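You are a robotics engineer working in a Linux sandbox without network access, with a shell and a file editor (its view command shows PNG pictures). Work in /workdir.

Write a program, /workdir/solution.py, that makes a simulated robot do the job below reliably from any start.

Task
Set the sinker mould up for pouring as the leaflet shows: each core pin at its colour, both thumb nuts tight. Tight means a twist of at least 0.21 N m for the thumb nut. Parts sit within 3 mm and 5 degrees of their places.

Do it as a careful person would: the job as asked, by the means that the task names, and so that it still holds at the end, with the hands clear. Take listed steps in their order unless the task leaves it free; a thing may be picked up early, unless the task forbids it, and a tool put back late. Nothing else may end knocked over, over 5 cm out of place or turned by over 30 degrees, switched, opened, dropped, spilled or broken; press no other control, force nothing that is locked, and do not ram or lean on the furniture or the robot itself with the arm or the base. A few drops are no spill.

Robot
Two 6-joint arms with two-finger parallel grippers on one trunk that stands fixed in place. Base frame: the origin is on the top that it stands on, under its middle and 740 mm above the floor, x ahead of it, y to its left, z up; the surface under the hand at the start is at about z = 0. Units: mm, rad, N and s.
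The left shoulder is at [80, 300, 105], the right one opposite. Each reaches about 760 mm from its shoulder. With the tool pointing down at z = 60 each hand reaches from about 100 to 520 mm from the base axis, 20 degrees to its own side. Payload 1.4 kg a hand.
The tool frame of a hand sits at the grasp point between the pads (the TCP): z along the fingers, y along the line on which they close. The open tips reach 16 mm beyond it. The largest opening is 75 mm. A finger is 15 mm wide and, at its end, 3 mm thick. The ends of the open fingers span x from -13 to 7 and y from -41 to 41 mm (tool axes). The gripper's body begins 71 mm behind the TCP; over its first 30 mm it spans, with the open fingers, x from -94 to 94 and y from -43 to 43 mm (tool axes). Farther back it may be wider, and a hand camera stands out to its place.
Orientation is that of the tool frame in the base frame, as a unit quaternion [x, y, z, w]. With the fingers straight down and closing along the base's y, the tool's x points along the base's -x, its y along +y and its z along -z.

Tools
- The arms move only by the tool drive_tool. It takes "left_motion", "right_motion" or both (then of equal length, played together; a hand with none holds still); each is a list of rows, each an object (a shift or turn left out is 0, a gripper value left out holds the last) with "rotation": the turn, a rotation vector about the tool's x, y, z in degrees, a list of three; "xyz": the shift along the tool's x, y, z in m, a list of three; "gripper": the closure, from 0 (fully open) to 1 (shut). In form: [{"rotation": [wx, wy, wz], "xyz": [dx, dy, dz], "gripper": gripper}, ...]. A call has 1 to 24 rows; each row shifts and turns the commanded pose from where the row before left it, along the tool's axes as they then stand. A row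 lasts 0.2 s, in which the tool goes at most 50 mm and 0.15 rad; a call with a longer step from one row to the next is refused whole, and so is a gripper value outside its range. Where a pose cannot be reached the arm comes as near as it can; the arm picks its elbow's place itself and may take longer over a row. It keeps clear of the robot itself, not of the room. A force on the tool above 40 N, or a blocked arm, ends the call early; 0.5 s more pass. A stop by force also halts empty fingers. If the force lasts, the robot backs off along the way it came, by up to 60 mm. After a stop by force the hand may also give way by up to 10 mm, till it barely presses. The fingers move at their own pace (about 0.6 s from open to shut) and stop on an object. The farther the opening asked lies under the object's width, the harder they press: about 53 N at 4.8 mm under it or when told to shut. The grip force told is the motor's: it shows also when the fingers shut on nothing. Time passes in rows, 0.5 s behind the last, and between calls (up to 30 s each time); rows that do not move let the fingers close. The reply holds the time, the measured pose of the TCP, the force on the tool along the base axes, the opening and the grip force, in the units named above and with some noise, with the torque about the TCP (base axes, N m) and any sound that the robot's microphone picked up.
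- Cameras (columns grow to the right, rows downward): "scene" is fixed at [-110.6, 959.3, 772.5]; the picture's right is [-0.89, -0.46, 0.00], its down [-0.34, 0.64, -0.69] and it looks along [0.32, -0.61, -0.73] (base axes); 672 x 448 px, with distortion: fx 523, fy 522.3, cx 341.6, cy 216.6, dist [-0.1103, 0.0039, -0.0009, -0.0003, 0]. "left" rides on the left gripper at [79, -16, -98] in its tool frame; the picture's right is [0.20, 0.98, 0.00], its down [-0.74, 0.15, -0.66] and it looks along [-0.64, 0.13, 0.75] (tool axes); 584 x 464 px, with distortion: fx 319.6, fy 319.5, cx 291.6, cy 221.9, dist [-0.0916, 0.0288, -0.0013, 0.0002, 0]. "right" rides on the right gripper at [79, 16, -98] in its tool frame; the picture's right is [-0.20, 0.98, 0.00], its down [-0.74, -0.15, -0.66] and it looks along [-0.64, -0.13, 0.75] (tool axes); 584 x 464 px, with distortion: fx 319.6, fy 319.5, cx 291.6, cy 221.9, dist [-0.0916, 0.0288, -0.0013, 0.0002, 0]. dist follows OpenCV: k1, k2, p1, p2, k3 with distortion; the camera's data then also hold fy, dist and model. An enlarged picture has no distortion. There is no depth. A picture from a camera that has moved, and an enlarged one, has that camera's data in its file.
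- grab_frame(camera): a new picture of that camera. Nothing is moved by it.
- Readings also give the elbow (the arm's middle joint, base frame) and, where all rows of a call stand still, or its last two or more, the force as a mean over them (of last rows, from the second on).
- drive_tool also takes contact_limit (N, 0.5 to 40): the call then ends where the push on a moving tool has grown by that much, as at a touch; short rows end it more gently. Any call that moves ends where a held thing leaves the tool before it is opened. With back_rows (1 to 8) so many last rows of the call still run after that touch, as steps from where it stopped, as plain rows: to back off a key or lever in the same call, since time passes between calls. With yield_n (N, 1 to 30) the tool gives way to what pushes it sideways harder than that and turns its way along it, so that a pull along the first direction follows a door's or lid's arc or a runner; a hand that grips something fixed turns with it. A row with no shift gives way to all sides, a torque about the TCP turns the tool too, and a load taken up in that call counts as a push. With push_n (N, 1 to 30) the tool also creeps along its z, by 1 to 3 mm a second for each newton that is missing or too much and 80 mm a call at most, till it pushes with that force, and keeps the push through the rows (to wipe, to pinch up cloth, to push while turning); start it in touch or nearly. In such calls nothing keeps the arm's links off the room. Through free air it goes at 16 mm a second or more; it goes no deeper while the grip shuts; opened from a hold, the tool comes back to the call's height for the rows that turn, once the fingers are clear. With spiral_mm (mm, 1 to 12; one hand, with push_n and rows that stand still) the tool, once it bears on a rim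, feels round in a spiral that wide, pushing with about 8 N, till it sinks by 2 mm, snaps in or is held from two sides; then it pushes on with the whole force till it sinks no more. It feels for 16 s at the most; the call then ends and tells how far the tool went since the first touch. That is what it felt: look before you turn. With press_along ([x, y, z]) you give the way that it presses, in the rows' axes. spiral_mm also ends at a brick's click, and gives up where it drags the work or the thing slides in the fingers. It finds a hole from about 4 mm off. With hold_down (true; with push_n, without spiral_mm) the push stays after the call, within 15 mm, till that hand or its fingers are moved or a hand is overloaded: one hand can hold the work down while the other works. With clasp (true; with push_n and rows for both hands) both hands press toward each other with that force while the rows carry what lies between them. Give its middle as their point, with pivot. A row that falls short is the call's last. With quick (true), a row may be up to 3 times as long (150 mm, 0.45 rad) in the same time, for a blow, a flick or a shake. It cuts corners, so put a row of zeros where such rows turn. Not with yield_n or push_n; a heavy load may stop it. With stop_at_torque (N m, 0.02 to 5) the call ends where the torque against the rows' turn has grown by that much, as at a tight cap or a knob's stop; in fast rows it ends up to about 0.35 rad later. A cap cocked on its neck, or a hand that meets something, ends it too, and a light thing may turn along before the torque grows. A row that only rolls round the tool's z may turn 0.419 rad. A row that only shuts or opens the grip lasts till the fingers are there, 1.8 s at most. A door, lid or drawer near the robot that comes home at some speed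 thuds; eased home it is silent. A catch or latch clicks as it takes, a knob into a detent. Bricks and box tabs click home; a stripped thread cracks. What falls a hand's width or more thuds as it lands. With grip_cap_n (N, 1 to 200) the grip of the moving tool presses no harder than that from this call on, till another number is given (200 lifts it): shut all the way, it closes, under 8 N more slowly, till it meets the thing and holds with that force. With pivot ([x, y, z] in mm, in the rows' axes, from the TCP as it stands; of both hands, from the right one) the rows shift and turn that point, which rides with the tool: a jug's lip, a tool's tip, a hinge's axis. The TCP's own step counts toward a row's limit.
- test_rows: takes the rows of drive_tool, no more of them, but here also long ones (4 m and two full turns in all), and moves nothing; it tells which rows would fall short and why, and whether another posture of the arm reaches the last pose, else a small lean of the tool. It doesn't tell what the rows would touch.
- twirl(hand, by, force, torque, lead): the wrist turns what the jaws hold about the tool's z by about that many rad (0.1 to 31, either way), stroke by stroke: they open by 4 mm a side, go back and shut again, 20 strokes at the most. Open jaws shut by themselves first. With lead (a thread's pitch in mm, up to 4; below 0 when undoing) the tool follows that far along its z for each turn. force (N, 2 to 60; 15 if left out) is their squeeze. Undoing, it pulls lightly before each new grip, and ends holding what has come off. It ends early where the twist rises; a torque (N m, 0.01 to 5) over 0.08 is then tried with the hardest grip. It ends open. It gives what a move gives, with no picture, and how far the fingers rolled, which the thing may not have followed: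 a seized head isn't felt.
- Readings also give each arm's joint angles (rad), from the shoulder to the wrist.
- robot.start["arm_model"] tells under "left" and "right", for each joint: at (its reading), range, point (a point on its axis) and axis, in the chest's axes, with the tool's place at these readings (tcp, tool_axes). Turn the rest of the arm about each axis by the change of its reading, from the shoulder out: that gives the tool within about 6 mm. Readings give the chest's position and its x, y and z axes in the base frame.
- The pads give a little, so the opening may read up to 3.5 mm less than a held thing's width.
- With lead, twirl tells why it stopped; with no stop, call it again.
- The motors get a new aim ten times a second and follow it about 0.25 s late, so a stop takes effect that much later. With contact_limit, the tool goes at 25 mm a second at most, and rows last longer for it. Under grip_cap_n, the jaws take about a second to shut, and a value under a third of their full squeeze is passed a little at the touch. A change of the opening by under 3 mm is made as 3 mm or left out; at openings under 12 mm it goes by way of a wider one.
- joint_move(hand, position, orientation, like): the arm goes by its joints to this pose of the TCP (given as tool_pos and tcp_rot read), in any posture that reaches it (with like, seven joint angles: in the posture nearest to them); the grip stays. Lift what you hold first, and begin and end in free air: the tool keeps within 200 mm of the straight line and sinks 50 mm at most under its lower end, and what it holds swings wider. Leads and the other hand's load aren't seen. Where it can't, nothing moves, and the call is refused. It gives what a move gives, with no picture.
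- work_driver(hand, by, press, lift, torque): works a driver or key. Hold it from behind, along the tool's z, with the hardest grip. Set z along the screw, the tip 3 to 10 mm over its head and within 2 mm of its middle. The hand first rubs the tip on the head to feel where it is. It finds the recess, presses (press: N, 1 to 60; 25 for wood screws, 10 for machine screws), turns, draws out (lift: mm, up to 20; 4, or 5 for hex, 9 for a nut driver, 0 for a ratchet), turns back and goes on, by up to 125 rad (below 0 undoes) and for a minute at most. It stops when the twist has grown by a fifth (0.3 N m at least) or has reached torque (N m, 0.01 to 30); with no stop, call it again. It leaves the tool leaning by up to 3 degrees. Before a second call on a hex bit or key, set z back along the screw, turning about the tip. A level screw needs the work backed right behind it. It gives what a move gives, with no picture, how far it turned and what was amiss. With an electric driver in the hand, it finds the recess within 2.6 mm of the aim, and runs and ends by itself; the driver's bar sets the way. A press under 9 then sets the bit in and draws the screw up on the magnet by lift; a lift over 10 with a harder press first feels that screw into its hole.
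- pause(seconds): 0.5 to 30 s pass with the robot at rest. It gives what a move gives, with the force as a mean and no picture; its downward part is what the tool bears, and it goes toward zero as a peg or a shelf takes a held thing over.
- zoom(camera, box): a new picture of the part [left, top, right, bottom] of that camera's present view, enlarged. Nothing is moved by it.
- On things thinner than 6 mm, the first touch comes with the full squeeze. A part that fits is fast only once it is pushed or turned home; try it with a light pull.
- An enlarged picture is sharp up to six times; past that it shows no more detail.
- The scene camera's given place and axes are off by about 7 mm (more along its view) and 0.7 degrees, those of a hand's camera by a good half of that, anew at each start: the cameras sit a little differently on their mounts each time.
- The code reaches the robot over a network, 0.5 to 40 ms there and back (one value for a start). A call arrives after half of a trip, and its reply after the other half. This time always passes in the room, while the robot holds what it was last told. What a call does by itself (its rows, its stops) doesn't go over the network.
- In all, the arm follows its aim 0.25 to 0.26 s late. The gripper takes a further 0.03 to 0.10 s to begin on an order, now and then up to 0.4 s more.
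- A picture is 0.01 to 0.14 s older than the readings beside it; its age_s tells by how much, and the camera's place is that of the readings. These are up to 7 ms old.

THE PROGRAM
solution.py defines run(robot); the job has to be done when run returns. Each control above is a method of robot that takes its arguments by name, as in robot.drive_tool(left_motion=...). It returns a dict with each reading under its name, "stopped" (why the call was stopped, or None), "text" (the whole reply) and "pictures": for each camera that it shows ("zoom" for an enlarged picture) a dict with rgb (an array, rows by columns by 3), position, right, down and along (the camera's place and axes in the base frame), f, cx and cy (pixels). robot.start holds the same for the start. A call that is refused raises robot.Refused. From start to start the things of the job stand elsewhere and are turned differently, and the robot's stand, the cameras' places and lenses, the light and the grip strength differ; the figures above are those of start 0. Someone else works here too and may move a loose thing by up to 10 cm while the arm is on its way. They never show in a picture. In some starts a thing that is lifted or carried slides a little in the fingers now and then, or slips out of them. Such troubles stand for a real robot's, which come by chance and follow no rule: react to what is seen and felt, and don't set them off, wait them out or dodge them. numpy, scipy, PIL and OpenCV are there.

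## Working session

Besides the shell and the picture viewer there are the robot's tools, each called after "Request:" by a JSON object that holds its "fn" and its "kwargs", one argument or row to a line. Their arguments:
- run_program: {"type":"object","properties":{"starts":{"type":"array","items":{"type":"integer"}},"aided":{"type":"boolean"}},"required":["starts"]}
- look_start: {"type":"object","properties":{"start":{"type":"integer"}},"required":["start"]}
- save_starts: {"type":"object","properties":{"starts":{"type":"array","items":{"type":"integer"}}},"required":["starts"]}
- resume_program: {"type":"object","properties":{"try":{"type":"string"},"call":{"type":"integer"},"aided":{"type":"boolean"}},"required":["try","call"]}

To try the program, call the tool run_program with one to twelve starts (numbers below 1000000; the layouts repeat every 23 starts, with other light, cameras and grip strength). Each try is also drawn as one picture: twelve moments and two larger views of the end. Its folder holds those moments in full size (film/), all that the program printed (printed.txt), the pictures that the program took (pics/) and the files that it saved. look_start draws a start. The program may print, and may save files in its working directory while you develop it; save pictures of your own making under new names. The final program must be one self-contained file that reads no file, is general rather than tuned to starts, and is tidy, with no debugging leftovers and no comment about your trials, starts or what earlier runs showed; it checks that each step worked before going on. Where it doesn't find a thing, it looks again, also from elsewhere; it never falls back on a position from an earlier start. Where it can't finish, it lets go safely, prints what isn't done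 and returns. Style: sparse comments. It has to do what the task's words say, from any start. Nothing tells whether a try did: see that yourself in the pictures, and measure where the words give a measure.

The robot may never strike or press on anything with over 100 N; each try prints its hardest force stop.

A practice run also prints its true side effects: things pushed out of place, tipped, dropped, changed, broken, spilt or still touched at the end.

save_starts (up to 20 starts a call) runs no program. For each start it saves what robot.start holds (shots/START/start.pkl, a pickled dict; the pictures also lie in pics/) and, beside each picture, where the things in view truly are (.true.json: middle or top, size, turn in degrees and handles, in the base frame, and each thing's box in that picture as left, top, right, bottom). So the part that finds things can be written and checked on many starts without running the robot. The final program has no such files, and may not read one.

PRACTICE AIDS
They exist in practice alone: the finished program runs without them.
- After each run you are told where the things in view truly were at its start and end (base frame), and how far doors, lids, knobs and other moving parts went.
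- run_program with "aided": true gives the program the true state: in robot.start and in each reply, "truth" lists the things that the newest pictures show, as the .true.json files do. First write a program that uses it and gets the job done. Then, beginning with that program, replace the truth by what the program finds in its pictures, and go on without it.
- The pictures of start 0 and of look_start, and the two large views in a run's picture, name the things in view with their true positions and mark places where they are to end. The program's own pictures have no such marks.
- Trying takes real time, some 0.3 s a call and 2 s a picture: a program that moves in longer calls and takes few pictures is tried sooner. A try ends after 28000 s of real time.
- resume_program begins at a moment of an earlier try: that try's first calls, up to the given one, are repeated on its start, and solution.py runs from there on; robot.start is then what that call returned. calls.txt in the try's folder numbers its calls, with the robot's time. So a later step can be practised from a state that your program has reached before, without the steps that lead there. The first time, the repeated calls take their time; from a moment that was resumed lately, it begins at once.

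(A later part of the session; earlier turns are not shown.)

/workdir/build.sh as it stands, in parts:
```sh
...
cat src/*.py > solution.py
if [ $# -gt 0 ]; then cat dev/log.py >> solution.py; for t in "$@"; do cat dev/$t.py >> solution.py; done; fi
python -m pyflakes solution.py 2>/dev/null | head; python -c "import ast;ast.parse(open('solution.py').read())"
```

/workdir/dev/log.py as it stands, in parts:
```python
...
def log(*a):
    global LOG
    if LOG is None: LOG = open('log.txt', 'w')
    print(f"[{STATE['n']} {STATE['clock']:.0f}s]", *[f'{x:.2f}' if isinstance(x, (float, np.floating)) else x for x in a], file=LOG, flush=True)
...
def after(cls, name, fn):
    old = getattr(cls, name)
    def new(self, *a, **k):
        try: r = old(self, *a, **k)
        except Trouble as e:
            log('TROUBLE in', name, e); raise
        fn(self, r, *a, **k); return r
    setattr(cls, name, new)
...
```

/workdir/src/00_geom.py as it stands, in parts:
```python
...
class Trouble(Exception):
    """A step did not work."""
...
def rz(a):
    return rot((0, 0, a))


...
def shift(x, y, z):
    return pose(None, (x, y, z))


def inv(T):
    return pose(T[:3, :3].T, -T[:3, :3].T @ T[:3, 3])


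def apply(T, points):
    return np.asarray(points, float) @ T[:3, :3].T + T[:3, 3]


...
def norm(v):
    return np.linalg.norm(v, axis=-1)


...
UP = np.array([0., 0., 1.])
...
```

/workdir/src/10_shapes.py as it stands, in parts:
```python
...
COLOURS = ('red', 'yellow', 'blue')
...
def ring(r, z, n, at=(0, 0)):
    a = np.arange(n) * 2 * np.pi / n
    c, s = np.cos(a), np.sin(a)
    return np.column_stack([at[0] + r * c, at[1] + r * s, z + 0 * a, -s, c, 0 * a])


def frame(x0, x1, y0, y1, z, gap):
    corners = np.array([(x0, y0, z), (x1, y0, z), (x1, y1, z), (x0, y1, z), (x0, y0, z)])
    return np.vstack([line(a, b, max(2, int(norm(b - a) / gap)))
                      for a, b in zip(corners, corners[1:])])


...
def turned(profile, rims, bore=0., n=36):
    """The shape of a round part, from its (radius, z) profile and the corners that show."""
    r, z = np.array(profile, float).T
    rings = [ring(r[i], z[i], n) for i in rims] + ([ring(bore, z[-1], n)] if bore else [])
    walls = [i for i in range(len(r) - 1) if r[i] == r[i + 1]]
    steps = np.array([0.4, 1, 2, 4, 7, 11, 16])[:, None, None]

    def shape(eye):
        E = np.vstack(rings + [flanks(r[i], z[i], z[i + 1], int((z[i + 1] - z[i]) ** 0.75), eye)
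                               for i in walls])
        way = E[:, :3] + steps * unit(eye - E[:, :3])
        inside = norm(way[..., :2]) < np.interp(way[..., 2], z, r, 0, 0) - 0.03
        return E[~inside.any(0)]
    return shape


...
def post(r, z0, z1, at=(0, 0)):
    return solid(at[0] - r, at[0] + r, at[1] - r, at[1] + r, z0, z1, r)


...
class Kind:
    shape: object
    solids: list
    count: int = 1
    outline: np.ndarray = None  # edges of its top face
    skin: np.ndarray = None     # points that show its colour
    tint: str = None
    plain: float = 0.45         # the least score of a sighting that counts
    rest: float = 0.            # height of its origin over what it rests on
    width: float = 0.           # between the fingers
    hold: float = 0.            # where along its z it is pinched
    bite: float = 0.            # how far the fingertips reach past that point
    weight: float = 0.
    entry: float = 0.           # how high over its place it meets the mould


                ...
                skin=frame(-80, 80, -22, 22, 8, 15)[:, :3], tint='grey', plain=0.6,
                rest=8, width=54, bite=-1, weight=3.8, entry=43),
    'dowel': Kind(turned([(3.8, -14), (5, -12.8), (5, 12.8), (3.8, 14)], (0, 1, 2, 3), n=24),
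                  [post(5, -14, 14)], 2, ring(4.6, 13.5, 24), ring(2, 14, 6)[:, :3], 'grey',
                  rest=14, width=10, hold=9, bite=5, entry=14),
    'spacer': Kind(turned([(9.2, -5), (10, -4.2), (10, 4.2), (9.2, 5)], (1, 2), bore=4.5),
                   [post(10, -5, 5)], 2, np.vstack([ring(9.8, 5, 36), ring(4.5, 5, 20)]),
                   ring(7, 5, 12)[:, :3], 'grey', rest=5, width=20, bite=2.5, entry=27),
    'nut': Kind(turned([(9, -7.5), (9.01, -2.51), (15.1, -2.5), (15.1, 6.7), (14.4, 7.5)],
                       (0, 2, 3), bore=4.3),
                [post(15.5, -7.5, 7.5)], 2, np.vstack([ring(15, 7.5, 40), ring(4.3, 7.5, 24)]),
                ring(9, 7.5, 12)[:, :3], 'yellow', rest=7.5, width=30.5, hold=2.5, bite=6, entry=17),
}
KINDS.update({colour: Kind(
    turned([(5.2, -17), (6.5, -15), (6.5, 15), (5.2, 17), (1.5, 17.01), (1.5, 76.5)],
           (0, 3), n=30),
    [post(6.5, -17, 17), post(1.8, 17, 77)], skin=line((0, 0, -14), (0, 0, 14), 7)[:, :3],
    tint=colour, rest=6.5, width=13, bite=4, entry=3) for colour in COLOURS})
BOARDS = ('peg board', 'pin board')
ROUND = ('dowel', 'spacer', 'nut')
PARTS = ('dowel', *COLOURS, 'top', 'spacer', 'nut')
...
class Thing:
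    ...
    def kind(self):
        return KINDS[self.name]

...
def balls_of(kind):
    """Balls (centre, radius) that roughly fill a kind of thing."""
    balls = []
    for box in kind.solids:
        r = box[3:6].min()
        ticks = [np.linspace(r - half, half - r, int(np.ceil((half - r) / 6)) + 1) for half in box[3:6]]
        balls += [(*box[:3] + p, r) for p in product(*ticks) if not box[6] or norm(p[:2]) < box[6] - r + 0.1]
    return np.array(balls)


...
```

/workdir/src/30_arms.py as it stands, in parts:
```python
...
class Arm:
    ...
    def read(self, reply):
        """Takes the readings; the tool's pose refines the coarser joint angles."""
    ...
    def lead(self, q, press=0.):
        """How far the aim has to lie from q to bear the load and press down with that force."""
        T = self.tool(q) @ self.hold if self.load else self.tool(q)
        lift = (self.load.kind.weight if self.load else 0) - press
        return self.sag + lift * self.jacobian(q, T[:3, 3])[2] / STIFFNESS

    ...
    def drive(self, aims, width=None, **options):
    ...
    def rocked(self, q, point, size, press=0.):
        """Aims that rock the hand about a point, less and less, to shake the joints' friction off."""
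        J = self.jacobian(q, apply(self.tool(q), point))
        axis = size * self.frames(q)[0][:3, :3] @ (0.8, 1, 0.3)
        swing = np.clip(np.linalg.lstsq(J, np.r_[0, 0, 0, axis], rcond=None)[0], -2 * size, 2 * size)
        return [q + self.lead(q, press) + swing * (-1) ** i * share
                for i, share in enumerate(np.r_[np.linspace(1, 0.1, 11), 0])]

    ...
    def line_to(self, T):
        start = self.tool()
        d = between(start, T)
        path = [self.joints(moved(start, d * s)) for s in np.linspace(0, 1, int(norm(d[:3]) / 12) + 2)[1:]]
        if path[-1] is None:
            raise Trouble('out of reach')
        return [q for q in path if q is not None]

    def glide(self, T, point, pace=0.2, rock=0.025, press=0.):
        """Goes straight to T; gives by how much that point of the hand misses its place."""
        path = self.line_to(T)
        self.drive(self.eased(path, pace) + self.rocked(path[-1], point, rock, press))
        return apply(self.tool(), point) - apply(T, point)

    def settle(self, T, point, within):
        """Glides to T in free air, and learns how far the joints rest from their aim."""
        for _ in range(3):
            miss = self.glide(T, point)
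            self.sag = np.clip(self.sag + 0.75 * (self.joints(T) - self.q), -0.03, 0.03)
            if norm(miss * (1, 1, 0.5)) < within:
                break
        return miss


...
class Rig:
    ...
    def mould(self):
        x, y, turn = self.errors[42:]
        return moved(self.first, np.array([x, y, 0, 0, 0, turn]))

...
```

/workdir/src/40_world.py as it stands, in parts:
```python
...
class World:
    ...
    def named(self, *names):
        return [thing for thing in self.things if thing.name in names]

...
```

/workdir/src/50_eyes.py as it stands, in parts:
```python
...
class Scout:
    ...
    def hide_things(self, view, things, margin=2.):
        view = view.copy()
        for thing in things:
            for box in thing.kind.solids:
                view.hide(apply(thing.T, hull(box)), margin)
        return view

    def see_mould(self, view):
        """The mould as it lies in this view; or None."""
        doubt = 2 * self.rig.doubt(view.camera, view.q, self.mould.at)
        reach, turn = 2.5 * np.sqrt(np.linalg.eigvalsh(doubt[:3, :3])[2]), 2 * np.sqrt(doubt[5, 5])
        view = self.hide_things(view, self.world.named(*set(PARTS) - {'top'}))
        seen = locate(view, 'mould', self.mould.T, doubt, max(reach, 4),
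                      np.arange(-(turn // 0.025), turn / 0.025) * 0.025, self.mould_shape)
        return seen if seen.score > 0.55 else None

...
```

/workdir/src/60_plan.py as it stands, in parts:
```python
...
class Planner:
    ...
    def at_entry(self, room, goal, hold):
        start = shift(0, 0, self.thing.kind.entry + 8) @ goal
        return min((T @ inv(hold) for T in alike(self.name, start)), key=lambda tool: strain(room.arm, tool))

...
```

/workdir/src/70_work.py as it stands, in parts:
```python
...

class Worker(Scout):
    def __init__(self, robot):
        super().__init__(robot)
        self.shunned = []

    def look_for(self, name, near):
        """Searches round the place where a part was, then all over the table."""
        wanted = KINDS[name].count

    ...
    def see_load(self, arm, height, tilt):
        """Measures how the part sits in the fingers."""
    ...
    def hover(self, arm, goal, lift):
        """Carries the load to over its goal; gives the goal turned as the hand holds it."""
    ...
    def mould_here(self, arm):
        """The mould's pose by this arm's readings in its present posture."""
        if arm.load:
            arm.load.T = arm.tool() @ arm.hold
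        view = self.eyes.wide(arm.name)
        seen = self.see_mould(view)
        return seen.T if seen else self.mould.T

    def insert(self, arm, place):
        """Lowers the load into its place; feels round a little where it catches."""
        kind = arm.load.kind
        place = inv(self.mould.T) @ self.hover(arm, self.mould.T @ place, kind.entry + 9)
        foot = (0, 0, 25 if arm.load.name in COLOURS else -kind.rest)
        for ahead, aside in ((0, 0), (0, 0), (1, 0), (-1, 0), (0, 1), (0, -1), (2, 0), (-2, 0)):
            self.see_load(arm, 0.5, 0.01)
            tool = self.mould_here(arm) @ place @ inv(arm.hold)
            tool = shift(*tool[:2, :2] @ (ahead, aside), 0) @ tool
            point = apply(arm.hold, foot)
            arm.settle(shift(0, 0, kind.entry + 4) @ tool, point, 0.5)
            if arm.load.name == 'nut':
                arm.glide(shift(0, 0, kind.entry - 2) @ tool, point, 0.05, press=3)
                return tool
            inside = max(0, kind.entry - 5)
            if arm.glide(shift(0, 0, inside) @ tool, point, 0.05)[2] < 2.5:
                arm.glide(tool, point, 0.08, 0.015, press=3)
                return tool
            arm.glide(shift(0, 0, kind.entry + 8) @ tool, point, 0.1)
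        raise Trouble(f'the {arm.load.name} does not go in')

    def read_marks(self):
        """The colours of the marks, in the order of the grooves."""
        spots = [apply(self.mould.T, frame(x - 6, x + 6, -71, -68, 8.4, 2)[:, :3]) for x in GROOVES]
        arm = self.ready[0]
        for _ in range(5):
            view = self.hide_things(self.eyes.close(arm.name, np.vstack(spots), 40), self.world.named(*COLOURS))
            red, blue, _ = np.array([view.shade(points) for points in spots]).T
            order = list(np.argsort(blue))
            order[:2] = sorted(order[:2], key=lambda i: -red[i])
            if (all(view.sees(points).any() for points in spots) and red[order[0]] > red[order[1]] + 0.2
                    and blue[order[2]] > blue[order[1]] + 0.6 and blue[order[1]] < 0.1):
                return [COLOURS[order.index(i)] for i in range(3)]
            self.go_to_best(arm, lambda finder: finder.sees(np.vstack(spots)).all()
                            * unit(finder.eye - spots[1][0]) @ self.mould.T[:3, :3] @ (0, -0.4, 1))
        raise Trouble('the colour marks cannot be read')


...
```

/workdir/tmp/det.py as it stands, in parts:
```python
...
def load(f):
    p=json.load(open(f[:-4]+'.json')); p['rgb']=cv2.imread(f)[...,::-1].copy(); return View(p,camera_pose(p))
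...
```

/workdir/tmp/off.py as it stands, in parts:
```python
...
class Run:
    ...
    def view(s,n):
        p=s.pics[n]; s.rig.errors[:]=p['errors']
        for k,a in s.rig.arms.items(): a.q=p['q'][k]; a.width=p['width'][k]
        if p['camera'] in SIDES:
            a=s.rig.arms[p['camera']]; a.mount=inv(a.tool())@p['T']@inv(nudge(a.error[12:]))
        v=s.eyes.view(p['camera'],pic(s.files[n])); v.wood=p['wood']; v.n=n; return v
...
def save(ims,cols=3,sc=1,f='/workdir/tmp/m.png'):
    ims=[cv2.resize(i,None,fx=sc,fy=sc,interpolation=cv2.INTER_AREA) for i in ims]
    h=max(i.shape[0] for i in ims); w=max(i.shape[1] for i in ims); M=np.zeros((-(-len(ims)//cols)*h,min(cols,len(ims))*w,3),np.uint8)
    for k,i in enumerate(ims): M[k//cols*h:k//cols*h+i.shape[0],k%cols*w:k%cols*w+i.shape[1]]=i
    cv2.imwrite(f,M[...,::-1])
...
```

View /workdir/tmp/m.png

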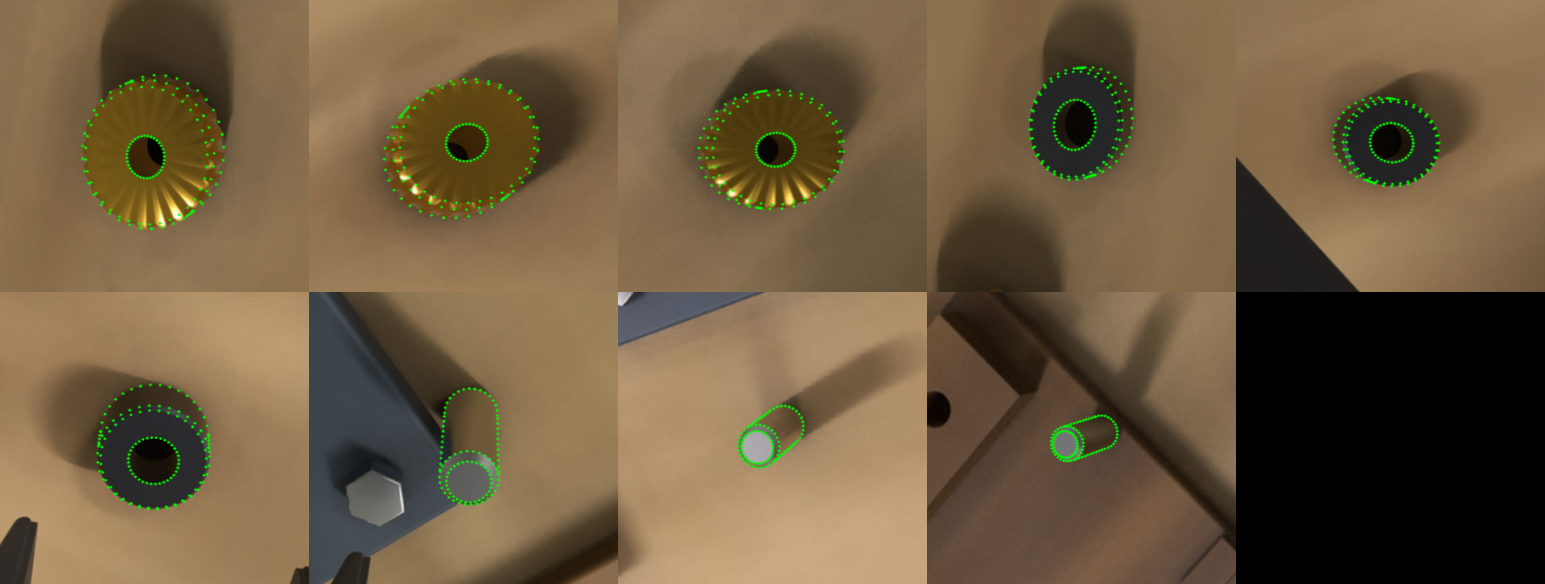

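```bash
cd /workdir; python - <<'E'
s=open('src/10_shapes.py').read()
s=s.replace("    entry: float = 0.           # how high over its place it meets the mould","    catches: tuple = ()         # the heights over its place at which it may catch")
s=s.replace("entry=43","catches=(43, 26, 14)").replace("entry=14","catches=(14,)").replace("entry=27","catches=(27, 10)").replace("entry=17","catches=(17,)")
s=s.replace("turned([(3.8, -14), (5, -12.8), (5, 12.8), (3.8, 14)]","turned([(3.8, -14), (5, -12.7), (5, 12.7), (3.8, 14)]")
s=s.replace("turned([(9.2, -5), (10, -4.2), (10, 4.2), (9.2, 5)], (1, 2), bore=4.5)","turned([(9.35, -5), (9.95, -4.3), (9.95, 4.3), (9.35, 5)], (1, 2), bore=4.46)")
s=s.replace("[(9, -7.5), (9.01, -2.51), (15.1, -2.5), (15.1, 6.7), (14.4, 7.5)]","[(9, -7.5), (9.01, -1.71), (15.15, -1.7), (15.15, 6.4), (14, 7.5)]")
a=s.index("KINDS.update({colour"); b=s.index("BOARDS =")
s=s[:a]+'''KINDS.update({colour: Kind(
    turned([(5, -17), (7, -15), (7, 15), (5, 17), (shaft, 17.01), (shaft, 76)], (0, 1, 2, 3, 5), n=30),
    [post(6.5, -17, 17), post(1.8, 17, 77)], tint=colour, rest=6.5, width=13, bite=4, catches=(2,),
    skin=np.vstack([ring(5, z, 8) for z in (-12, -4, 4, 12)])[:, :3])
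    for colour, shaft in zip(COLOURS, (1., 1.4, 1.8))})
'''+s[b:]
s=s.replace("rings = [ring(r[i], z[i], n) for i in rims]","rings = [ring(r[i], z[i], n if r[i] > 3 else 10) for i in rims]")
s=s.replace("int(np.ceil((half - r) / 6)) + 1)","2 * int(np.ceil((half - r) / 12)) + 1)")
open('src/10_shapes.py','w').write(s)
s=open('src/60_plan.py').read()
s=s.replace("self.thing.kind.entry + 8","self.thing.kind.catches[0] + 8")
open('src/60_plan.py','w').write(s)
s=open('src/50_eyes.py').read()
s=s.replace("view = self.hide_things(view, self.world.named(*set(PARTS) - {'top'}))","view = self.hide_things(view, [t for t in self.world.named(*PARTS) if t.name != 'top' or not t.placed])")
open('src/50_eyes.py','w').write(s)
s=open('src/30_arms.py').read()
s=s.replace('''    def settle(self''','''    def press(self, T, point, force):
        """Presses straight down towards T with that force and eases off; gives the miss."""
        q = self.line_to(T)[-1]
        ramp = [q + self.lead(q, share * force) for share in np.linspace(0, 1, 6)]
        self.drive(ramp + self.rocked(q, point, 0.015, force) + ramp[::-1])
        return apply(self.tool(), point) - apply(T, point)

    def settle(self''')
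open('src/30_arms.py','w').write(s)
s=open('src/70_work.py').read()
a=s.index('    def insert('); b=s.index('    def read_marks')
s=s[:a]+'''    def line_up(self, arm, place, height):
        """Brings the load to that height over its place; gives the tool's pose at the place."""
        self.see_load(arm, 0.5, 0.01)
        for _ in range(3):
            tool = self.mould_here(arm) @ place @ inv(arm.hold)
            miss = apply(arm.tool(), foot(arm)) - apply(tool, foot(arm)) - height * UP
            if norm(miss * (1, 1, 0.3)) < 0.55:
                break
            arm.settle(shift(0, 0, height) @ tool, foot(arm), 0.6)
        return tool

    def pass_catch(self, arm, tool, height):
        """Lowers the load past that height; taps round the place where it catches."""
        for aside in TAPS:
            goal = shift(*aside, height - 4.5) @ tool
            if aside.any():
                arm.glide(shift(0, 0, 6.5) @ goal, foot(arm), 0.1)
            miss = arm.glide(goal, foot(arm), 0.08)
            if arm.load.name == 'dowel':
                miss = arm.press(goal, foot(arm), 8)
            if miss[2] < 2.2:
                return
        raise Trouble(f'the {arm.load.name} does not go in')

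    def insert(self, arm, place):
        name, catches = arm.load.name, arm.load.kind.catches
        place = inv(self.mould.T) @ self.hover(arm, self.mould.T @ place, catches[0] + 9)
        tool = self.line_up(arm, place, catches[0] + 3)
        if name in COLOURS:
            for _ in range(6):
                arm.glide(tool, foot(arm), 0.05, 0.015, press=1.5)
                self.see_load(arm, 0.5, 0.01)
                shaft = apply(inv(self.mould_here(arm) @ shift(*place[:3, 3])) @ arm.tool() @ arm.hold, SHAFT)
                log('shaft', shaft.ravel())
                if abs(shaft[:, 0]).max() < 0.7:
                    break
                tool = self.line_up(arm, place, 4)
        elif name == 'nut':
            arm.glide(shift(0, 0, catches[0] - 3) @ tool, foot(arm), 0.05, press=2)
        else:
            for height in catches:
                self.pass_catch(arm, tool, height)
            for force in (10, 15, 20, 25, 30) if name == 'dowel' else (6,):
                arm.press(tool, foot(arm), force)
        return tool

'''+s[b:]
s=s.replace("class Worker(Scout):",'''TAPS = np.array([0.55 * np.sqrt(i) * rz(2.4 * i)[:2, 0] for i in range(14)])
SHAFT = np.array([(0, 0, 22), (0, 0, 70)])


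def foot(arm):
    """The point of the load that meets the mould, in the tool frame."""
    return apply(arm.hold, (0, 0, 30 if arm.load.name in COLOURS else -arm.load.kind.rest))


class Worker(Scout):''')
open('src/70_work.py','w').write(s)
s=open('dev/log.py').read()
s+='''after(Arm, 'press', lambda s, r, T, p, f: log('  press z', T[2, 3], 'miss', r, f, 'F', STATE['last'][s.name + '_wrist_force']))
'''
open('dev/log.py','w').write(s)
E
./build.sh first
```

```text
(no output)
```

Request:
{"fn": "run_program", "kwargs": {
  "starts": [5,17,11]
}}

```text
start 5: the program ran to its end; ended at 549 s after 337 calls; force stops 0; side effects: none; picture: runs/015_start5/film.png
truly, at the start (base frame, mm): steel dowel middle [163.0, 499.0, 14.0], turned -103.0 degrees; steel dowel middle [385.0, 678.0, 14.0], turned -175.0 degrees; red core pin middle [174.0, 430.0, 8.0], turned -121.0 degrees; yellow core pin middle [258.0, 600.0, 14.0], turned -2.0 degrees; blue core pin middle [113.0, 559.0, 6.0], turned -106.0 degrees; mould top middle [396.0, 366.0, 8.0], turned 79.0 degrees; steel spacer middle [400.0, 168.0, 5.0], turned 43.0 degrees; steel spacer middle [313.0, 130.0, 5.0], turned 51.0 degrees; thumb nut middle [255.0, 194.0, 8.0], turned -115.0 degrees; thumb nut middle [406.0, 219.0, 8.0], turned -114.0 degrees; red sight bead middle [417.0, -180.0, 10.0], turned -90.0 degrees; large brass ring middle [352.0, -175.0, 5.0], turned -90.0 degrees; sinker mould leaflet middle [564.0, 395.0, 133.0], turned -90.0 degrees; black band middle [277.0, -185.0, 5.0], turned -90.0 degrees; orange crown middle [377.0, -95.0, 15.0], turned -90.0 degrees; lime antenna middle [382.0, 60.0, 38.0], turned -90.0 degrees
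truly, at the end (base frame, mm): steel dowel middle [295.0, 306.0, 27.0], turned -74.0 degrees; steel dowel middle [295.0, 414.0, 27.0], turned -165.0 degrees; red core pin middle [266.0, 393.0, 26.0], turned -90.0 degrees; yellow core pin middle [205.0, 360.0, 25.0], turned 90.0 degrees; blue core pin middle [266.0, 327.0, 26.0], turned -90.0 degrees; mould top middle [396.0, 366.0, 8.0], turned 79.0 degrees; steel spacer middle [400.0, 168.0, 5.0], turned 43.0 degrees; steel spacer middle [313.0, 130.0, 5.0], turned 51.0 degrees; thumb nut middle [255.0, 194.0, 8.0], turned -115.0 degrees; thumb nut middle [406.0, 219.0, 8.0], turned -114.0 degrees; sinker mould leaflet middle [564.0, 395.0, 133.0], turned -90.0 degrees; pin board middle [324.0, 558.0, 10.0], turned -91.0 degrees; black band middle [277.0, -185.0, 5.0], turned -90.0 degrees; small steel ring middle [207.0, -170.0, 5.0], turned -90.0 degrees; large brass ring middle [352.0, -175.0, 5.0], turned -90.0 degrees; lime antenna middle [382.0, 60.0, 38.0], turned -90.0 degrees

start 17: the program ran to its end; ended at 709 s after 375 calls; force stops 0; side effects: none; picture: runs/015_start17/film.png
truly, at the start (base frame, mm): steel dowel middle [343.0, 396.0, 22.0], turned 16.0 degrees; steel dowel middle [345.0, 164.0, 14.0], turned -91.0 degrees; red core pin middle [195.0, 354.0, 9.0], turned 170.0 degrees; blue core pin middle [260.0, 447.0, 15.0], turned -90.0 degrees; mould top middle [419.0, 192.0, 8.0], turned 100.0 degrees; steel spacer middle [269.0, 41.0, 5.0], turned -130.0 degrees; steel spacer middle [386.0, 346.0, 5.0], turned 132.0 degrees; thumb nut middle [164.0, 149.0, 8.0], turned -177.0 degrees; thumb nut middle [196.0, 87.0, 8.0], turned 21.0 degrees; red sight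 bead middle [417.0, -280.0, 10.0], turned -90.0 degrees; large brass ring middle [352.0, -275.0, 5.0], turned -90.0 degrees; orange crown middle [377.0, -195.0, 15.0], turned -90.0 degrees; sinker mould leaflet middle [581.0, 260.0, 133.0], turned -90.0 degrees; pin board middle [307.0, 447.0, 10.0], turned -90.0 degrees; white collar middle [367.0, -125.0, 5.0], turned -90.0 degrees; pike float leaflet middle [581.0, -165.0, 133.0], turned -90.0 degrees
truly, at the end (base frame, mm): steel dowel middle [295.0, 314.0, 27.0], turned -48.0 degrees; steel dowel middle [295.0, 206.0, 27.0], turned 11.0 degrees; red core pin middle [267.0, 293.0, 26.0], turned -90.0 degrees; yellow core pin middle [267.0, 260.0, 26.0], turned -90.0 degrees; blue core pin middle [266.0, 227.0, 26.0], turned -90.0 degrees; mould top middle [281.0, 260.0, 34.0], turned -90.0 degrees; steel spacer middle [276.0, 189.0, 47.0], turned -114.0 degrees; steel spacer middle [276.0, 332.0, 47.0], turned 130.0 degrees; thumb nut middle [164.0, 149.0, 8.0], turned -177.0 degrees; thumb nut middle [187.0, 52.0, 8.0], turned -50.0 degrees; float stem middle [222.0, -40.0, 86.0], turned -90.0 degrees; balsa belly middle [302.0, -40.0, 34.0], turned -90.0 degrees; peg board middle [304.0, -40.0, 17.0], turned -90.0 degrees; lime antenna middle [382.0, -40.0, 38.0], turned -90.0 degrees; white collar middle [367.0, -125.0, 5.0], turned -90.0 degrees; orange crown middle [377.0, -195.0, 15.0], turned -90.0 degrees

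start 11: the program ran to its end; ended at 1006 s after 345 calls; force stops 0; side effects: none; picture: runs/015_start11/film.png
truly, at the start (base frame, mm): steel dowel middle [174.0, 422.0, 14.0], turned 146.0 degrees; steel dowel middle [316.0, 390.0, 22.0], turned 45.0 degrees; red core pin middle [196.0, 499.0, 8.0], turned -74.0 degrees; yellow core pin middle [237.0, 658.0, 6.0], turned -95.0 degrees; blue core pin middle [89.0, 615.0, 6.0], turned -10.0 degrees; mould top middle [408.0, 373.0, 8.0], turned -93.0 degrees; steel spacer middle [401.0, 147.0, 5.0], turned 64.0 degrees; thumb nut middle [412.0, 233.0, 8.0], turned 32.0 degrees; thumb nut middle [271.0, 169.0, 8.0], turned -31.0 degrees; red sight bead middle [417.0, -180.0, 10.0], turned -90.0 degrees; large brass ring middle [352.0, -175.0, 5.0], turned -90.0 degrees; sinker mould leaflet middle [567.0, 384.0, 133.0], turned -91.0 degrees; black band middle [277.0, -185.0, 5.0], turned -90.0 degrees; orange crown middle [377.0, -95.0, 15.0], turned -90.0 degrees; small steel ring middle [207.0, -170.0, 5.0], turned -90.0 degrees; balsa belly middle [302.0, 60.0, 34.0], turned -90.0 degrees
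truly, at the end (base frame, mm): steel dowel middle [295.0, 306.0, 27.0], turned 179.0 degrees; steel dowel middle [295.0, 414.0, 27.0], turned -7.0 degrees; red core pin middle [265.0, 393.0, 26.0], turned -90.0 degrees; yellow core pin middle [267.0, 360.0, 26.0], turned -90.0 degrees; blue core pin middle [266.0, 327.0, 26.0], turned -90.0 degrees; mould top middle [281.0, 360.0, 34.0], turned -90.0 degrees; steel spacer middle [276.0, 431.0, 47.0], turned 109.0 degrees; steel spacer middle [276.0, 288.0, 47.0], turned -37.0 degrees; thumb nut middle [276.0, 432.0, 66.0], turned 133.0 degrees; thumb nut middle [276.0, 288.0, 66.0], turned 84.0 degrees; balsa belly middle [302.0, 60.0, 34.0], turned -90.0 degrees; peg board middle [304.0, 60.0, 17.0], turned -90.0 degrees; lime antenna middle [382.0, 60.0, 38.0], turned -90.0 degrees; black band middle [277.0, -185.0, 5.0], turned -90.0 degrees; small steel ring middle [207.0, -170.0, 5.0], turned -90.0 degrees; pin board middle [310.0, 563.0, 10.0], turned -93.0 degrees
```

```bash
cd /workdir; sed -n '/===== top/,$p' runs/015_start11/log.txt | grep -vE "\] (go|plan) " | cut -c1-520; echo; for s in 5 17; do echo "### $s"; grep -E "=====|press z|shaft" runs/015_start$s/log.txt | cut -c1-100| head -34; tail -12 runs/015_start$s/log.txt | cut -c1-170; done
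```

```text
[216 377s] ===== top
[218 382s] examine left top[417.4 376.2   8. ] z[ 0. -0.  1.] s0.85 -> top[418.  379.6   8. ] z[0. 0. 1.] s0.69
[219 386s]   glide z 40.52 miss [0.02 1.17 0.29] ()  F [0.5, 0.8, 0.1]
[220 390s]   glide z 40.52 miss [-0.42  0.03 -0.15] ()  F [-2.0, 0.0, -0.2]
[221 394s]   glide z 24.52 miss [-0.13  0.43  0.7 ] (0.1,)  F [0.1, -0.2, 0.3]
[224 397s] load 0.66 w 53.70 [ 0.74  0.33 17.32] [-0.005, -0.003, -1.0]
[229 404s] load 0.69 w 53.70 [ 0.71  0.39 17.43] [-0.003, -0.001, -1.0]
[230 404s] see_mould left None
[231 408s]   glide z 97.43 miss [-0.05 -0.25 -0.53] ()  F [0.5, 0.4, -2.7]
[232 408s] see_mould left None
[233 412s]   glide z 89.93 miss [0.52 0.17 0.52] (0.08,)  F [-0.2, -0.1, -3.1]
[234 416s]   glide z 72.93 miss [0.15 0.29 0.48] (0.08,)  F [-1.0, 0.2, -3.3]
[235 420s]   glide z 60.93 miss [0.34 0.16 0.03] (0.08,)  F [-0.7, 0.2, -4.0]
[236 425s]   press z 51.43 miss [-0.21  0.31 -0.23] 6 F [1.0, 0.6, -3.7]
[237 425s] load 0.67 w 53.70 [ 0.84  0.39 17.31] [-0.009, -0.011, -1.0]
[241 430s] see_mould left 0.67 [ 0.16  0.15  0.04  0.24 -0.54 -0.14]
[242 430s] ===== spacer
[244 435s] examine left spacer[413.9 152.3   5. ] z[-0. -0.  1.] s0.86 -> spacer[414.5 151.    5. ] z[-0.01  0.01  1.  ] s0.79
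[245 439s]   glide z 34.03 miss [-1.43 -0.01  0.1 ] ()  F [-5.3, 2.2, -1.1]
[246 443s]   glide z 34.03 miss [-0.23  0.93 -0.27] ()  F [-2.8, 0.0, -0.4]
[247 447s]   glide z 18.03 miss [0.48 0.3  0.77] (0.1,)  F [0.5, -0.6, -0.2]
[250 450s] load 0.73 w 18.60 [ 0.52  0.47 12.52] [-0.009, -0.002, -1.0]
[255 460s] load 0.80 w 18.60 [ 0.67  0.46 12.18] [-0.001, -0.006, -1.0]
[256 460s] see_mould left None
[257 463s]   glide z 89.18 miss [0.01 0.21 0.02] ()  F [-0.4, 0.3, -1.3]
[258 463s] see_mould left None
[259 467s]   glide z 81.68 miss [-0.05  0.39 -0.3 ] (0.08,)  F [-0.6, 0.5, -1.0]
[260 472s]   glide z 64.68 miss [ 0.91  0.41 -0.4 ] (0.08,)  F [-1.1, -0.7, -0.7]
[261 477s]   press z 59.18 miss [0.19 0.92 0.32] 6 F [1.7, 1.2, 0.7]
[262 477s] load 0.74 w 18.60 [ 0.77  0.42 12.04] [-0.0, -0.006, -1.0]
[266 482s] see_mould left None
[267 482s] ===== spacer
[269 486s] examine left spacer[165.2 223.9   5. ] z[0. 0. 1.] s0.83 -> spacer[166.7 223.4   5. ] z[0.   0.01 1.  ] s0.83
[270 490s]   glide z 34.03 miss [0.06 0.56 0.33] ()  F [-1.1, 0.3, -0.8]
[271 494s]   glide z 18.03 miss [ 0.43  0.23 -0.36] (0.1,)  F [-0.3, 0.0, -0.1]
[274 498s] load 0.73 w 18.10 [ 0.54  0.43 11.72] [-0.005, -0.0, -1.0]
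[278 505s] load 0.83 w 18.10 [ 0.57  0.4  11.63] [-0.003, -0.001, -1.0]
[279 505s] see_mould left 0.70 [ 0.62  0.48 -1.1   0.23 -0.27  0.15]
[280 508s]   glide z 87.22 miss [-0.17 -0.01 -0.32] ()  F [-0.3, 0.6, 0.1]
[281 508s] see_mould left 0.69 [ 0.5   0.16 -1.05  0.23 -0.21  0.07]
[282 512s]   glide z 79.77 miss [ 0.85  0.41 -0.22] (0.08,)  F [-1.2, -1.4, 0.0]
[283 516s]   glide z 62.77 miss [-0.43 -0.13 -0.25] (0.08,)  F [0.0, 0.5, -0.1]
[284 522s]   press z 57.27 miss [ 0.64 -0.21  1.76] 6 F [1.9, -0.1, 0.6]
[285 522s] load 0.75 w 18.10 [ 0.53  0.42 11.75] [-0.007, -0.001, -1.0]
[289 526s] see_mould left 0.71 [ 0.64 -0.45 -0.92  0.19 -0.31 -0.01]
[290 526s] ===== nut
[293 531s] examine left nut[423.  238.2   7.5] z[ 0.01 -0.    1.  ] s0.78 -> nut[424.3 236.3   7.5] z[0.01 0.01 1.  ] s0.58
[294 535s]   glide z 35.52 miss [-0.63 -0.11 -0.56] ()  F [-1.2, -0.3, -1.1]
[295 539s]   glide z 19.52 miss [ 0.22 -0.08 -0.12] (0.1,)  F [-1.7, -0.1, -0.1]
[298 543s] load 0.69 w 28.60 [ 0.78  0.52 12.01] [0.013, -0.004, -1.0]
[303 554s] load 0.69 w 28.60 [ 0.76  0.54 12.04] [0.015, -0.007, -1.0]
[304 554s] see_mould left None
[305 558s]   glide z 91.53 miss [-0.53  0.32 -1.67] ()  F [-1.1, -0.6, -2.1]
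[306 561s]   glide z 91.53 miss [0.07 0.2  0.21] ()  F [-1.3, 0.2, -1.7]
[307 561s] see_mould left None
[308 565s]   glide z 85.53 miss [ 0.48  0.86 -2.84] (0.05,) 2 F [1.2, 0.0, -1.1]
[309 565s] load 0.72 w 28.60 [ 0.7   0.56 12.1 ] [0.016, -0.005, -1.0]
[310 625s] clock: 625.3 | left_tool_pos: [277.9, 427.4, 77.5] | left_tcp_rot: [0.587, 0.809, -0.035, -0.001] | left_wrist_force: [-0.6, -0.2, -0.5] | left_mean force: [-0.06, 0.07, -0.78] | left_ft_torque: [0.05, 0.0, 0.05] | left_gripper_width: 75.1 | left_gripper_force: 0.2 | left_joint angles: [-0.379, -0.023, 0.0, 2.033, 1.192, 1.534, -1.635] | left_elbow: [73.0, 305.2, 369.2] | right_tool_pos: [261.7, -301.6, 273.6] | right_ [  -1.65    1.74    9.36   -0.91   -1.08 -100.35]
[312 704s] clock: 704.2 | left_tool_pos: [277.6, 425.1, 68.9] | left_tcp_rot: [0.59, 0.807, -0.031, 0.002] | left_wrist_force: [-1.2, 0.0, -1.0] | left_mean force: [-0.51, 0.56, -0.89] | left_ft_torque: [-0.02, -0.01, 0.01] | left_gripper_width: 74.8 | left_gripper_force: 0.1 | left_joint angles: [-0.37, -0.03, 0.0, 2.075, 1.147, 1.534, -1.634] | left_elbow: [71.1, 304.0, 369.0] | right_tool_pos: [261.7, -301.6, 273.6] | right_tc [  -1.7    -0.64    0.81   -0.28   -1.3  -100.76]
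[317 709s] see_mould left 0.76 [ 0.84 -0.49 -0.75 -0.3  -0.57 -0.03]
[318 709s] ===== nut
[321 713s] examine left nut[283.1 173.    7.5] z[ 0.01 -0.    1.  ] s0.77 -> nut[284.  170.5   7.5] z[0.01 0.01 1.  ] s0.58
[322 717s]   glide z 35.52 miss [-0.57  0.22 -0.24] ()  F [-0.7, 0.6, 0.1]
[323 721s]   glide z 19.52 miss [-0.11 -0.04  0.18] (0.1,)  F [-0.2, -0.1, -1.5]
[326 725s] load 0.64 w 28.90 [-0.36  0.49 12.1 ] [0.008, 0.003, -1.0]
[330 732s] load 0.70 w 28.90 [-0.38  0.48 12.17] [0.007, 0.002, -1.0]
[331 732s] see_mould left None
[332 735s]   glide z 91.67 miss [ 0.15 -0.01 -0.87] ()  F [0.9, 0.2, 0.4]
[333 735s] see_mould left None
[334 739s]   glide z 85.67 miss [ 0.6  -0.78 -2.17] (0.05,) 2 F [0.5, 0.8, -0.8]
[335 739s] load 0.70 w 28.90 [-0.39  0.46 12.15] [0.006, 0.005, -1.0]
[336 801s] clock: 800.6 | left_tool_pos: [273.8, 285.5, 74.5] | left_tcp_rot: [0.867, 0.498, -0.023, -0.002] | left_wrist_force: [0.5, -0.9, -0.2] | left_mean force: [1.06, -0.67, 0.14] | left_ft_torque: [-0.02, -0.06, 0.01] | left_gripper_width: 74.5 | left_gripper_force: 0.0 | left_joint angles: [0.243, -0.232, 0.0, 2.227, 1.183, 1.541, -1.857] | left_elbow: [20.1, 309.9, 361.9] | right_tool_pos: [261.7, -301.6, 273.6] | right_ [  -1.27   -1.57    7.51    0.36   -0.49 -103.78]
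[338 877s] clock: 877.0 | left_tool_pos: [270.2, 283.6, 73.2] | left_tcp_rot: [0.902, 0.431, -0.022, 0.0] | left_wrist_force: [-0.3, 0.5, -0.1] | left_mean force: [-0.63, 0.11, -0.53] | left_ft_torque: [-0.02, -0.01, 0.02] | left_gripper_width: 74.8 | left_gripper_force: 0.1 | left_joint angles: [0.244, -0.271, 0.0, 2.258, 1.189, 1.543, -2.007] | left_elbow: [11.1, 312.0, 359.0] | right_tool_pos: [261.7, -301.6, 273.6] | right_tc [  -4.75   -3.21    6.57    0.46   -0.41 -112.46]
[340 952s] clock: 952.4 | left_tool_pos: [269.4, 278.7, 69.1] | left_tcp_rot: [0.916, 0.4, -0.017, 0.005] | left_wrist_force: [0.4, 0.0, 0.2] | left_mean force: [0.9, 0.07, 0.23] | left_ft_torque: [-0.02, 0.02, -0.01] | left_gripper_width: 75.1 | left_gripper_force: 0.0 | left_joint angles: [0.265, -0.291, 0.0, 2.29, 1.164, 1.543, -2.053] | left_elbow: [6.0, 315.1, 357.9] | right_tool_pos: [261.7, -301.6, 273.6] | right_tcp_rot:  [  -5.45   -8.39    2.65    1.15   -1.08 -116.29]
[342 1004s] STOPPED twirl the grip shut on nothing
[342 1004s] clock: 1004.4 | left_tool_pos: [262.1, 269.7, 67.0] | left_tcp_rot: [0.927, 0.375, -0.022, 0.001] | left_wrist_force: [-0.4, 0.5, -0.4] | left_mean force: [0.19, -0.21, 0.07] | left_ft_torque: [0.0, 0.0, 0.0] | left_gripper_width: 0.0 | left_gripper_force: 0.0 | left_joint angles: [0.314, -0.302, 0.0, 2.304, 1.173, 1.541, -2.058] | left_elbow: [4.0, 317.9, 357.1] | right_tool_pos: [261.8, -301.6, 273.6] | right_tcp_rot [ -12.43  -17.98    0.47    0.45   -0.51 -119.44]
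[345 1006s] Traceback (most recent call last):
  File "solution.py", line 1854, in run
    job.let_go(arm, 45)
    ~~~~~~~~~~^^^^^^^^^
  File "solution.py", line 1675, in let_go
    arm.follow([above(arm, tool, z) for z in np.linspace(0, lift, 6)[1:]], 0.2)
                ~~~~~^^^^^^^^^^^^^^
  File "solution.py", line 1453, in above
    raise Trouble('out of reach')
<run_path>.Trouble: out of reach

[345 1006s] real 893.88 cpu 65.17

### 5
[141 136s] ===== dowel
[163 191s]   press z 56.03 miss [-0.6   1.41  1.17] 8 F [0.0, -0.7, 0.6]
[164 196s]   press z 46.53 miss [-0.7   1.54  3.48] 10 F [0.0, 1.2, 1.3]
[165 202s]   press z 46.53 miss [-0.65  1.32  1.53] 15 F [1.0, -0.6, -0.5]
[166 207s]   press z 46.53 miss [-0.64  0.96 -1.27] 20 F [0.3, 0.4, -2.6]
[167 212s]   press z 46.53 miss [-0.56  0.48 -1.36] 25 F [0.6, 1.1, -2.8]
[168 218s]   press z 46.53 miss [-0.27  0.38 -1.49] 30 F [1.4, 1.5, -1.5]
[174 222s] ===== dowel
[191 259s]   press z 55.12 miss [-0.29  0.52 -1.56] 8 F [-0.7, -0.1, -1.8]
[192 265s]   press z 45.62 miss [-0.04 -0.05 -0.2 ] 10 F [1.9, -0.5, -1.0]
[193 270s]   press z 45.62 miss [-0.14 -0.24 -0.21] 15 F [-1.2, 1.1, -1.1]
[194 275s]   press z 45.62 miss [ 0.    0.19 -0.16] 20 F [0.2, -0.5, -0.5]
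[195 281s]   press z 45.62 miss [-0.19 -0.23 -0.23] 25 F [-2.1, -0.4, -1.4]
[196 286s]   press z 45.62 miss [-0.1  -0.07 -0.25] 30 F [-0.7, 0.6, -1.8]
[202 291s] ===== red
[234 339s] shaft [-0.01 21.68 -0.23  0.19 69.68 -0.03]
[240 344s] ===== yellow
[278 436s] shaft [-0.08 21.24 -0.69 -0.05 69.24 -0.97]
[284 441s] ===== blue
[304 477s] shaft [ 0.13 21.94 -0.32  0.21 69.94 -0.25]
[310 482s] ===== top
[336 549s] go left [415. 372.  70.] [-0.06  0.33  1.68  1.23  1.6  -1.81] err [0.2 1.4 0.5]
[337 549s] examine left top[414.9 370.7   8. ] z[ 0. -0.  1.] s0.80 -> top[415.4 369.4   8. ] z[-0.01 -0.    1.  ] s0.78
[337 549s] plan top left 0.69 slack 0 z [ 0.01  0.   -1.  ] q [-0.28  0.48  1.65  1.11  1.59  1.11] stop None
[337 549s] Traceback (most recent call last):
  File "solution.py", line 1842, in run
    thing, plan = job.approach(name, place); arm = plan.arm
                  ~~~~~~~~~~~~^^^^^^^^^^^^^
  File "solution.py", line 1625, in approach
    raise Trouble(f'the {name} does not keep still')
<run_path>.Trouble: the top does not keep still

[337 549s] real 584.68 cpu 99.27
### 17
[90 106s] ===== dowel
[110 152s]   press z 54.33 miss [ 0.21  0.12 -0.92] 8 F [-1.8, 0.4, -1.4]
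[111 157s]   press z 44.83 miss [ 0.61 -0.25  3.61] 10 F [-0.9, -0.6, 2.7]
[112 163s]   press z 44.83 miss [ 0.17 -0.    0.52] 15 F [1.8, -1.1, 0.4]
[113 168s]   press z 44.83 miss [ 0.13 -0.11  0.06] 20 F [-0.5, 0.3, -1.8]
[114 173s]   press z 44.83 miss [-0.23  0.23 -2.14] 25 F [-0.6, 0.7, -2.9]
[115 179s]   press z 44.83 miss [-0.07  0.66 -2.13] 30 F [1.9, -1.6, -1.5]
[121 183s] ===== dowel
[141 229s]   press z 54.60 miss [-0.66 -0.17 -0.87] 8 F [-1.6, 0.3, -2.1]
[142 234s]   press z 45.10 miss [-0.75 -0.34  4.32] 10 F [-0.3, 0.3, 2.6]
[143 240s]   press z 45.10 miss [-0.77 -0.37  1.08] 15 F [0.6, 0.1, -0.6]
[144 245s]   press z 45.10 miss [-0.51 -0.06  1.04] 20 F [-1.9, 1.4, -1.4]
[145 250s]   press z 45.10 miss [-0.88 -0.08  1.13] 25 F [-2.0, 0.7, -2.4]
[146 256s]   press z 45.10 miss [-0.73  0.24  1.32] 30 F [0.4, -1.3, -0.3]
[152 260s] ===== red
[195 359s] shaft [ 0.59 21.7   0.99  0.89 69.7   1.04]
[209 388s] shaft [-0.1  22.7  -0.06  0.08 70.7   0.02]
[215 392s] ===== yellow
[242 452s] shaft [-0.18 22.98 -0.42 -0.1  70.98 -0.17]
[248 457s] ===== blue
[272 506s] shaft [-0.68 21.84 -0.31 -0.99 69.84 -0.47]
[283 524s] shaft [-0.06 22.13 -0.21  0.34 70.13 -0.18]
[289 529s] ===== top
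[307 578s]   press z 52.65 miss [1.67 0.06 1.52] 6 F [3.1, -0.6, 0.2]
[313 582s] ===== spacer
[333 631s]   press z 58.17 miss [0.98 0.28 0.76] 6 F [0.7, -0.1, -0.1]
[339 635s] ===== spacer
[359 682s]   press z 57.58 miss [0.51 0.84 1.1 ] 6 F [2.6, -0.8, 0.1]
[365 687s] ===== nut
             ~~~^^^^^^^^^^^^^^^
  File "solution.py", line 1209, in go
    arm.follow(path, 0.5 if arm.load else 0.75, width)
    ~~~~~~~~~~^^^^^^^^^^^^^^^^^^^^^^^^^^^^^^^^^^^^^^^^
  File "solution.py", line 846, in follow
    self.drive(aims + aims[-1:] * 2, width)
    ~~~~~~~~~~^^^^^^^^^^^^^^^^^^^^^^^^^^^^^
  File "solution.py", line 815, in drive
    raise Trouble(reply['stopped'])
<run_path>.Trouble: stopped in row 6 (left hand): the held thing left the tool; the commanded pose is now the measured one

[375 709s] real 770.99 cpu 73.52
```

```bash
cd /workdir; cat > tmp/t.py <<'E'
from off import *
r=Run('runs/015_start11')
for n,c,k,rep in r.L['calls']:
    if c=='twirl': print(n,[l for l in rep['text'].split('\n') if not re.match(r'(left_|right_|chest|clock)',l)],[a for a in rep if not re.match(r'(left_|right_|chest|clock)',a)])
save([r.view(n).rgb for n in (230,256,307,309,311,313,337,341,343)],3,.9)
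E
python tmp/t.py; ls runs/015_start11
```

```text
310 ['fingers rolled: 4.416', 'strokes: 4'] ['stopped', 'text', 'fingers rolled', 'strokes']
312 ['fingers rolled: 2.007', 'strokes: 3'] ['stopped', 'text', 'fingers rolled', 'strokes']
336 ['fingers rolled: 4.73', 'strokes: 4'] ['stopped', 'text', 'fingers rolled', 'strokes']
338 ['fingers rolled: 0.227', 'strokes: 3'] ['stopped', 'text', 'fingers rolled', 'strokes']
340 ['fingers rolled: 0.07', 'strokes: 3'] ['stopped', 'text', 'fingers rolled', 'strokes']
342 ['fingers rolled: 0.0', 'strokes: 0', 'stopped: the grip shut on nothing'] ['stopped', 'text', 'fingers rolled', 'strokes']
calls.txt
film
film.png
log.pkl
log.txt
map.png
pics
printed.txt
solution.py
```

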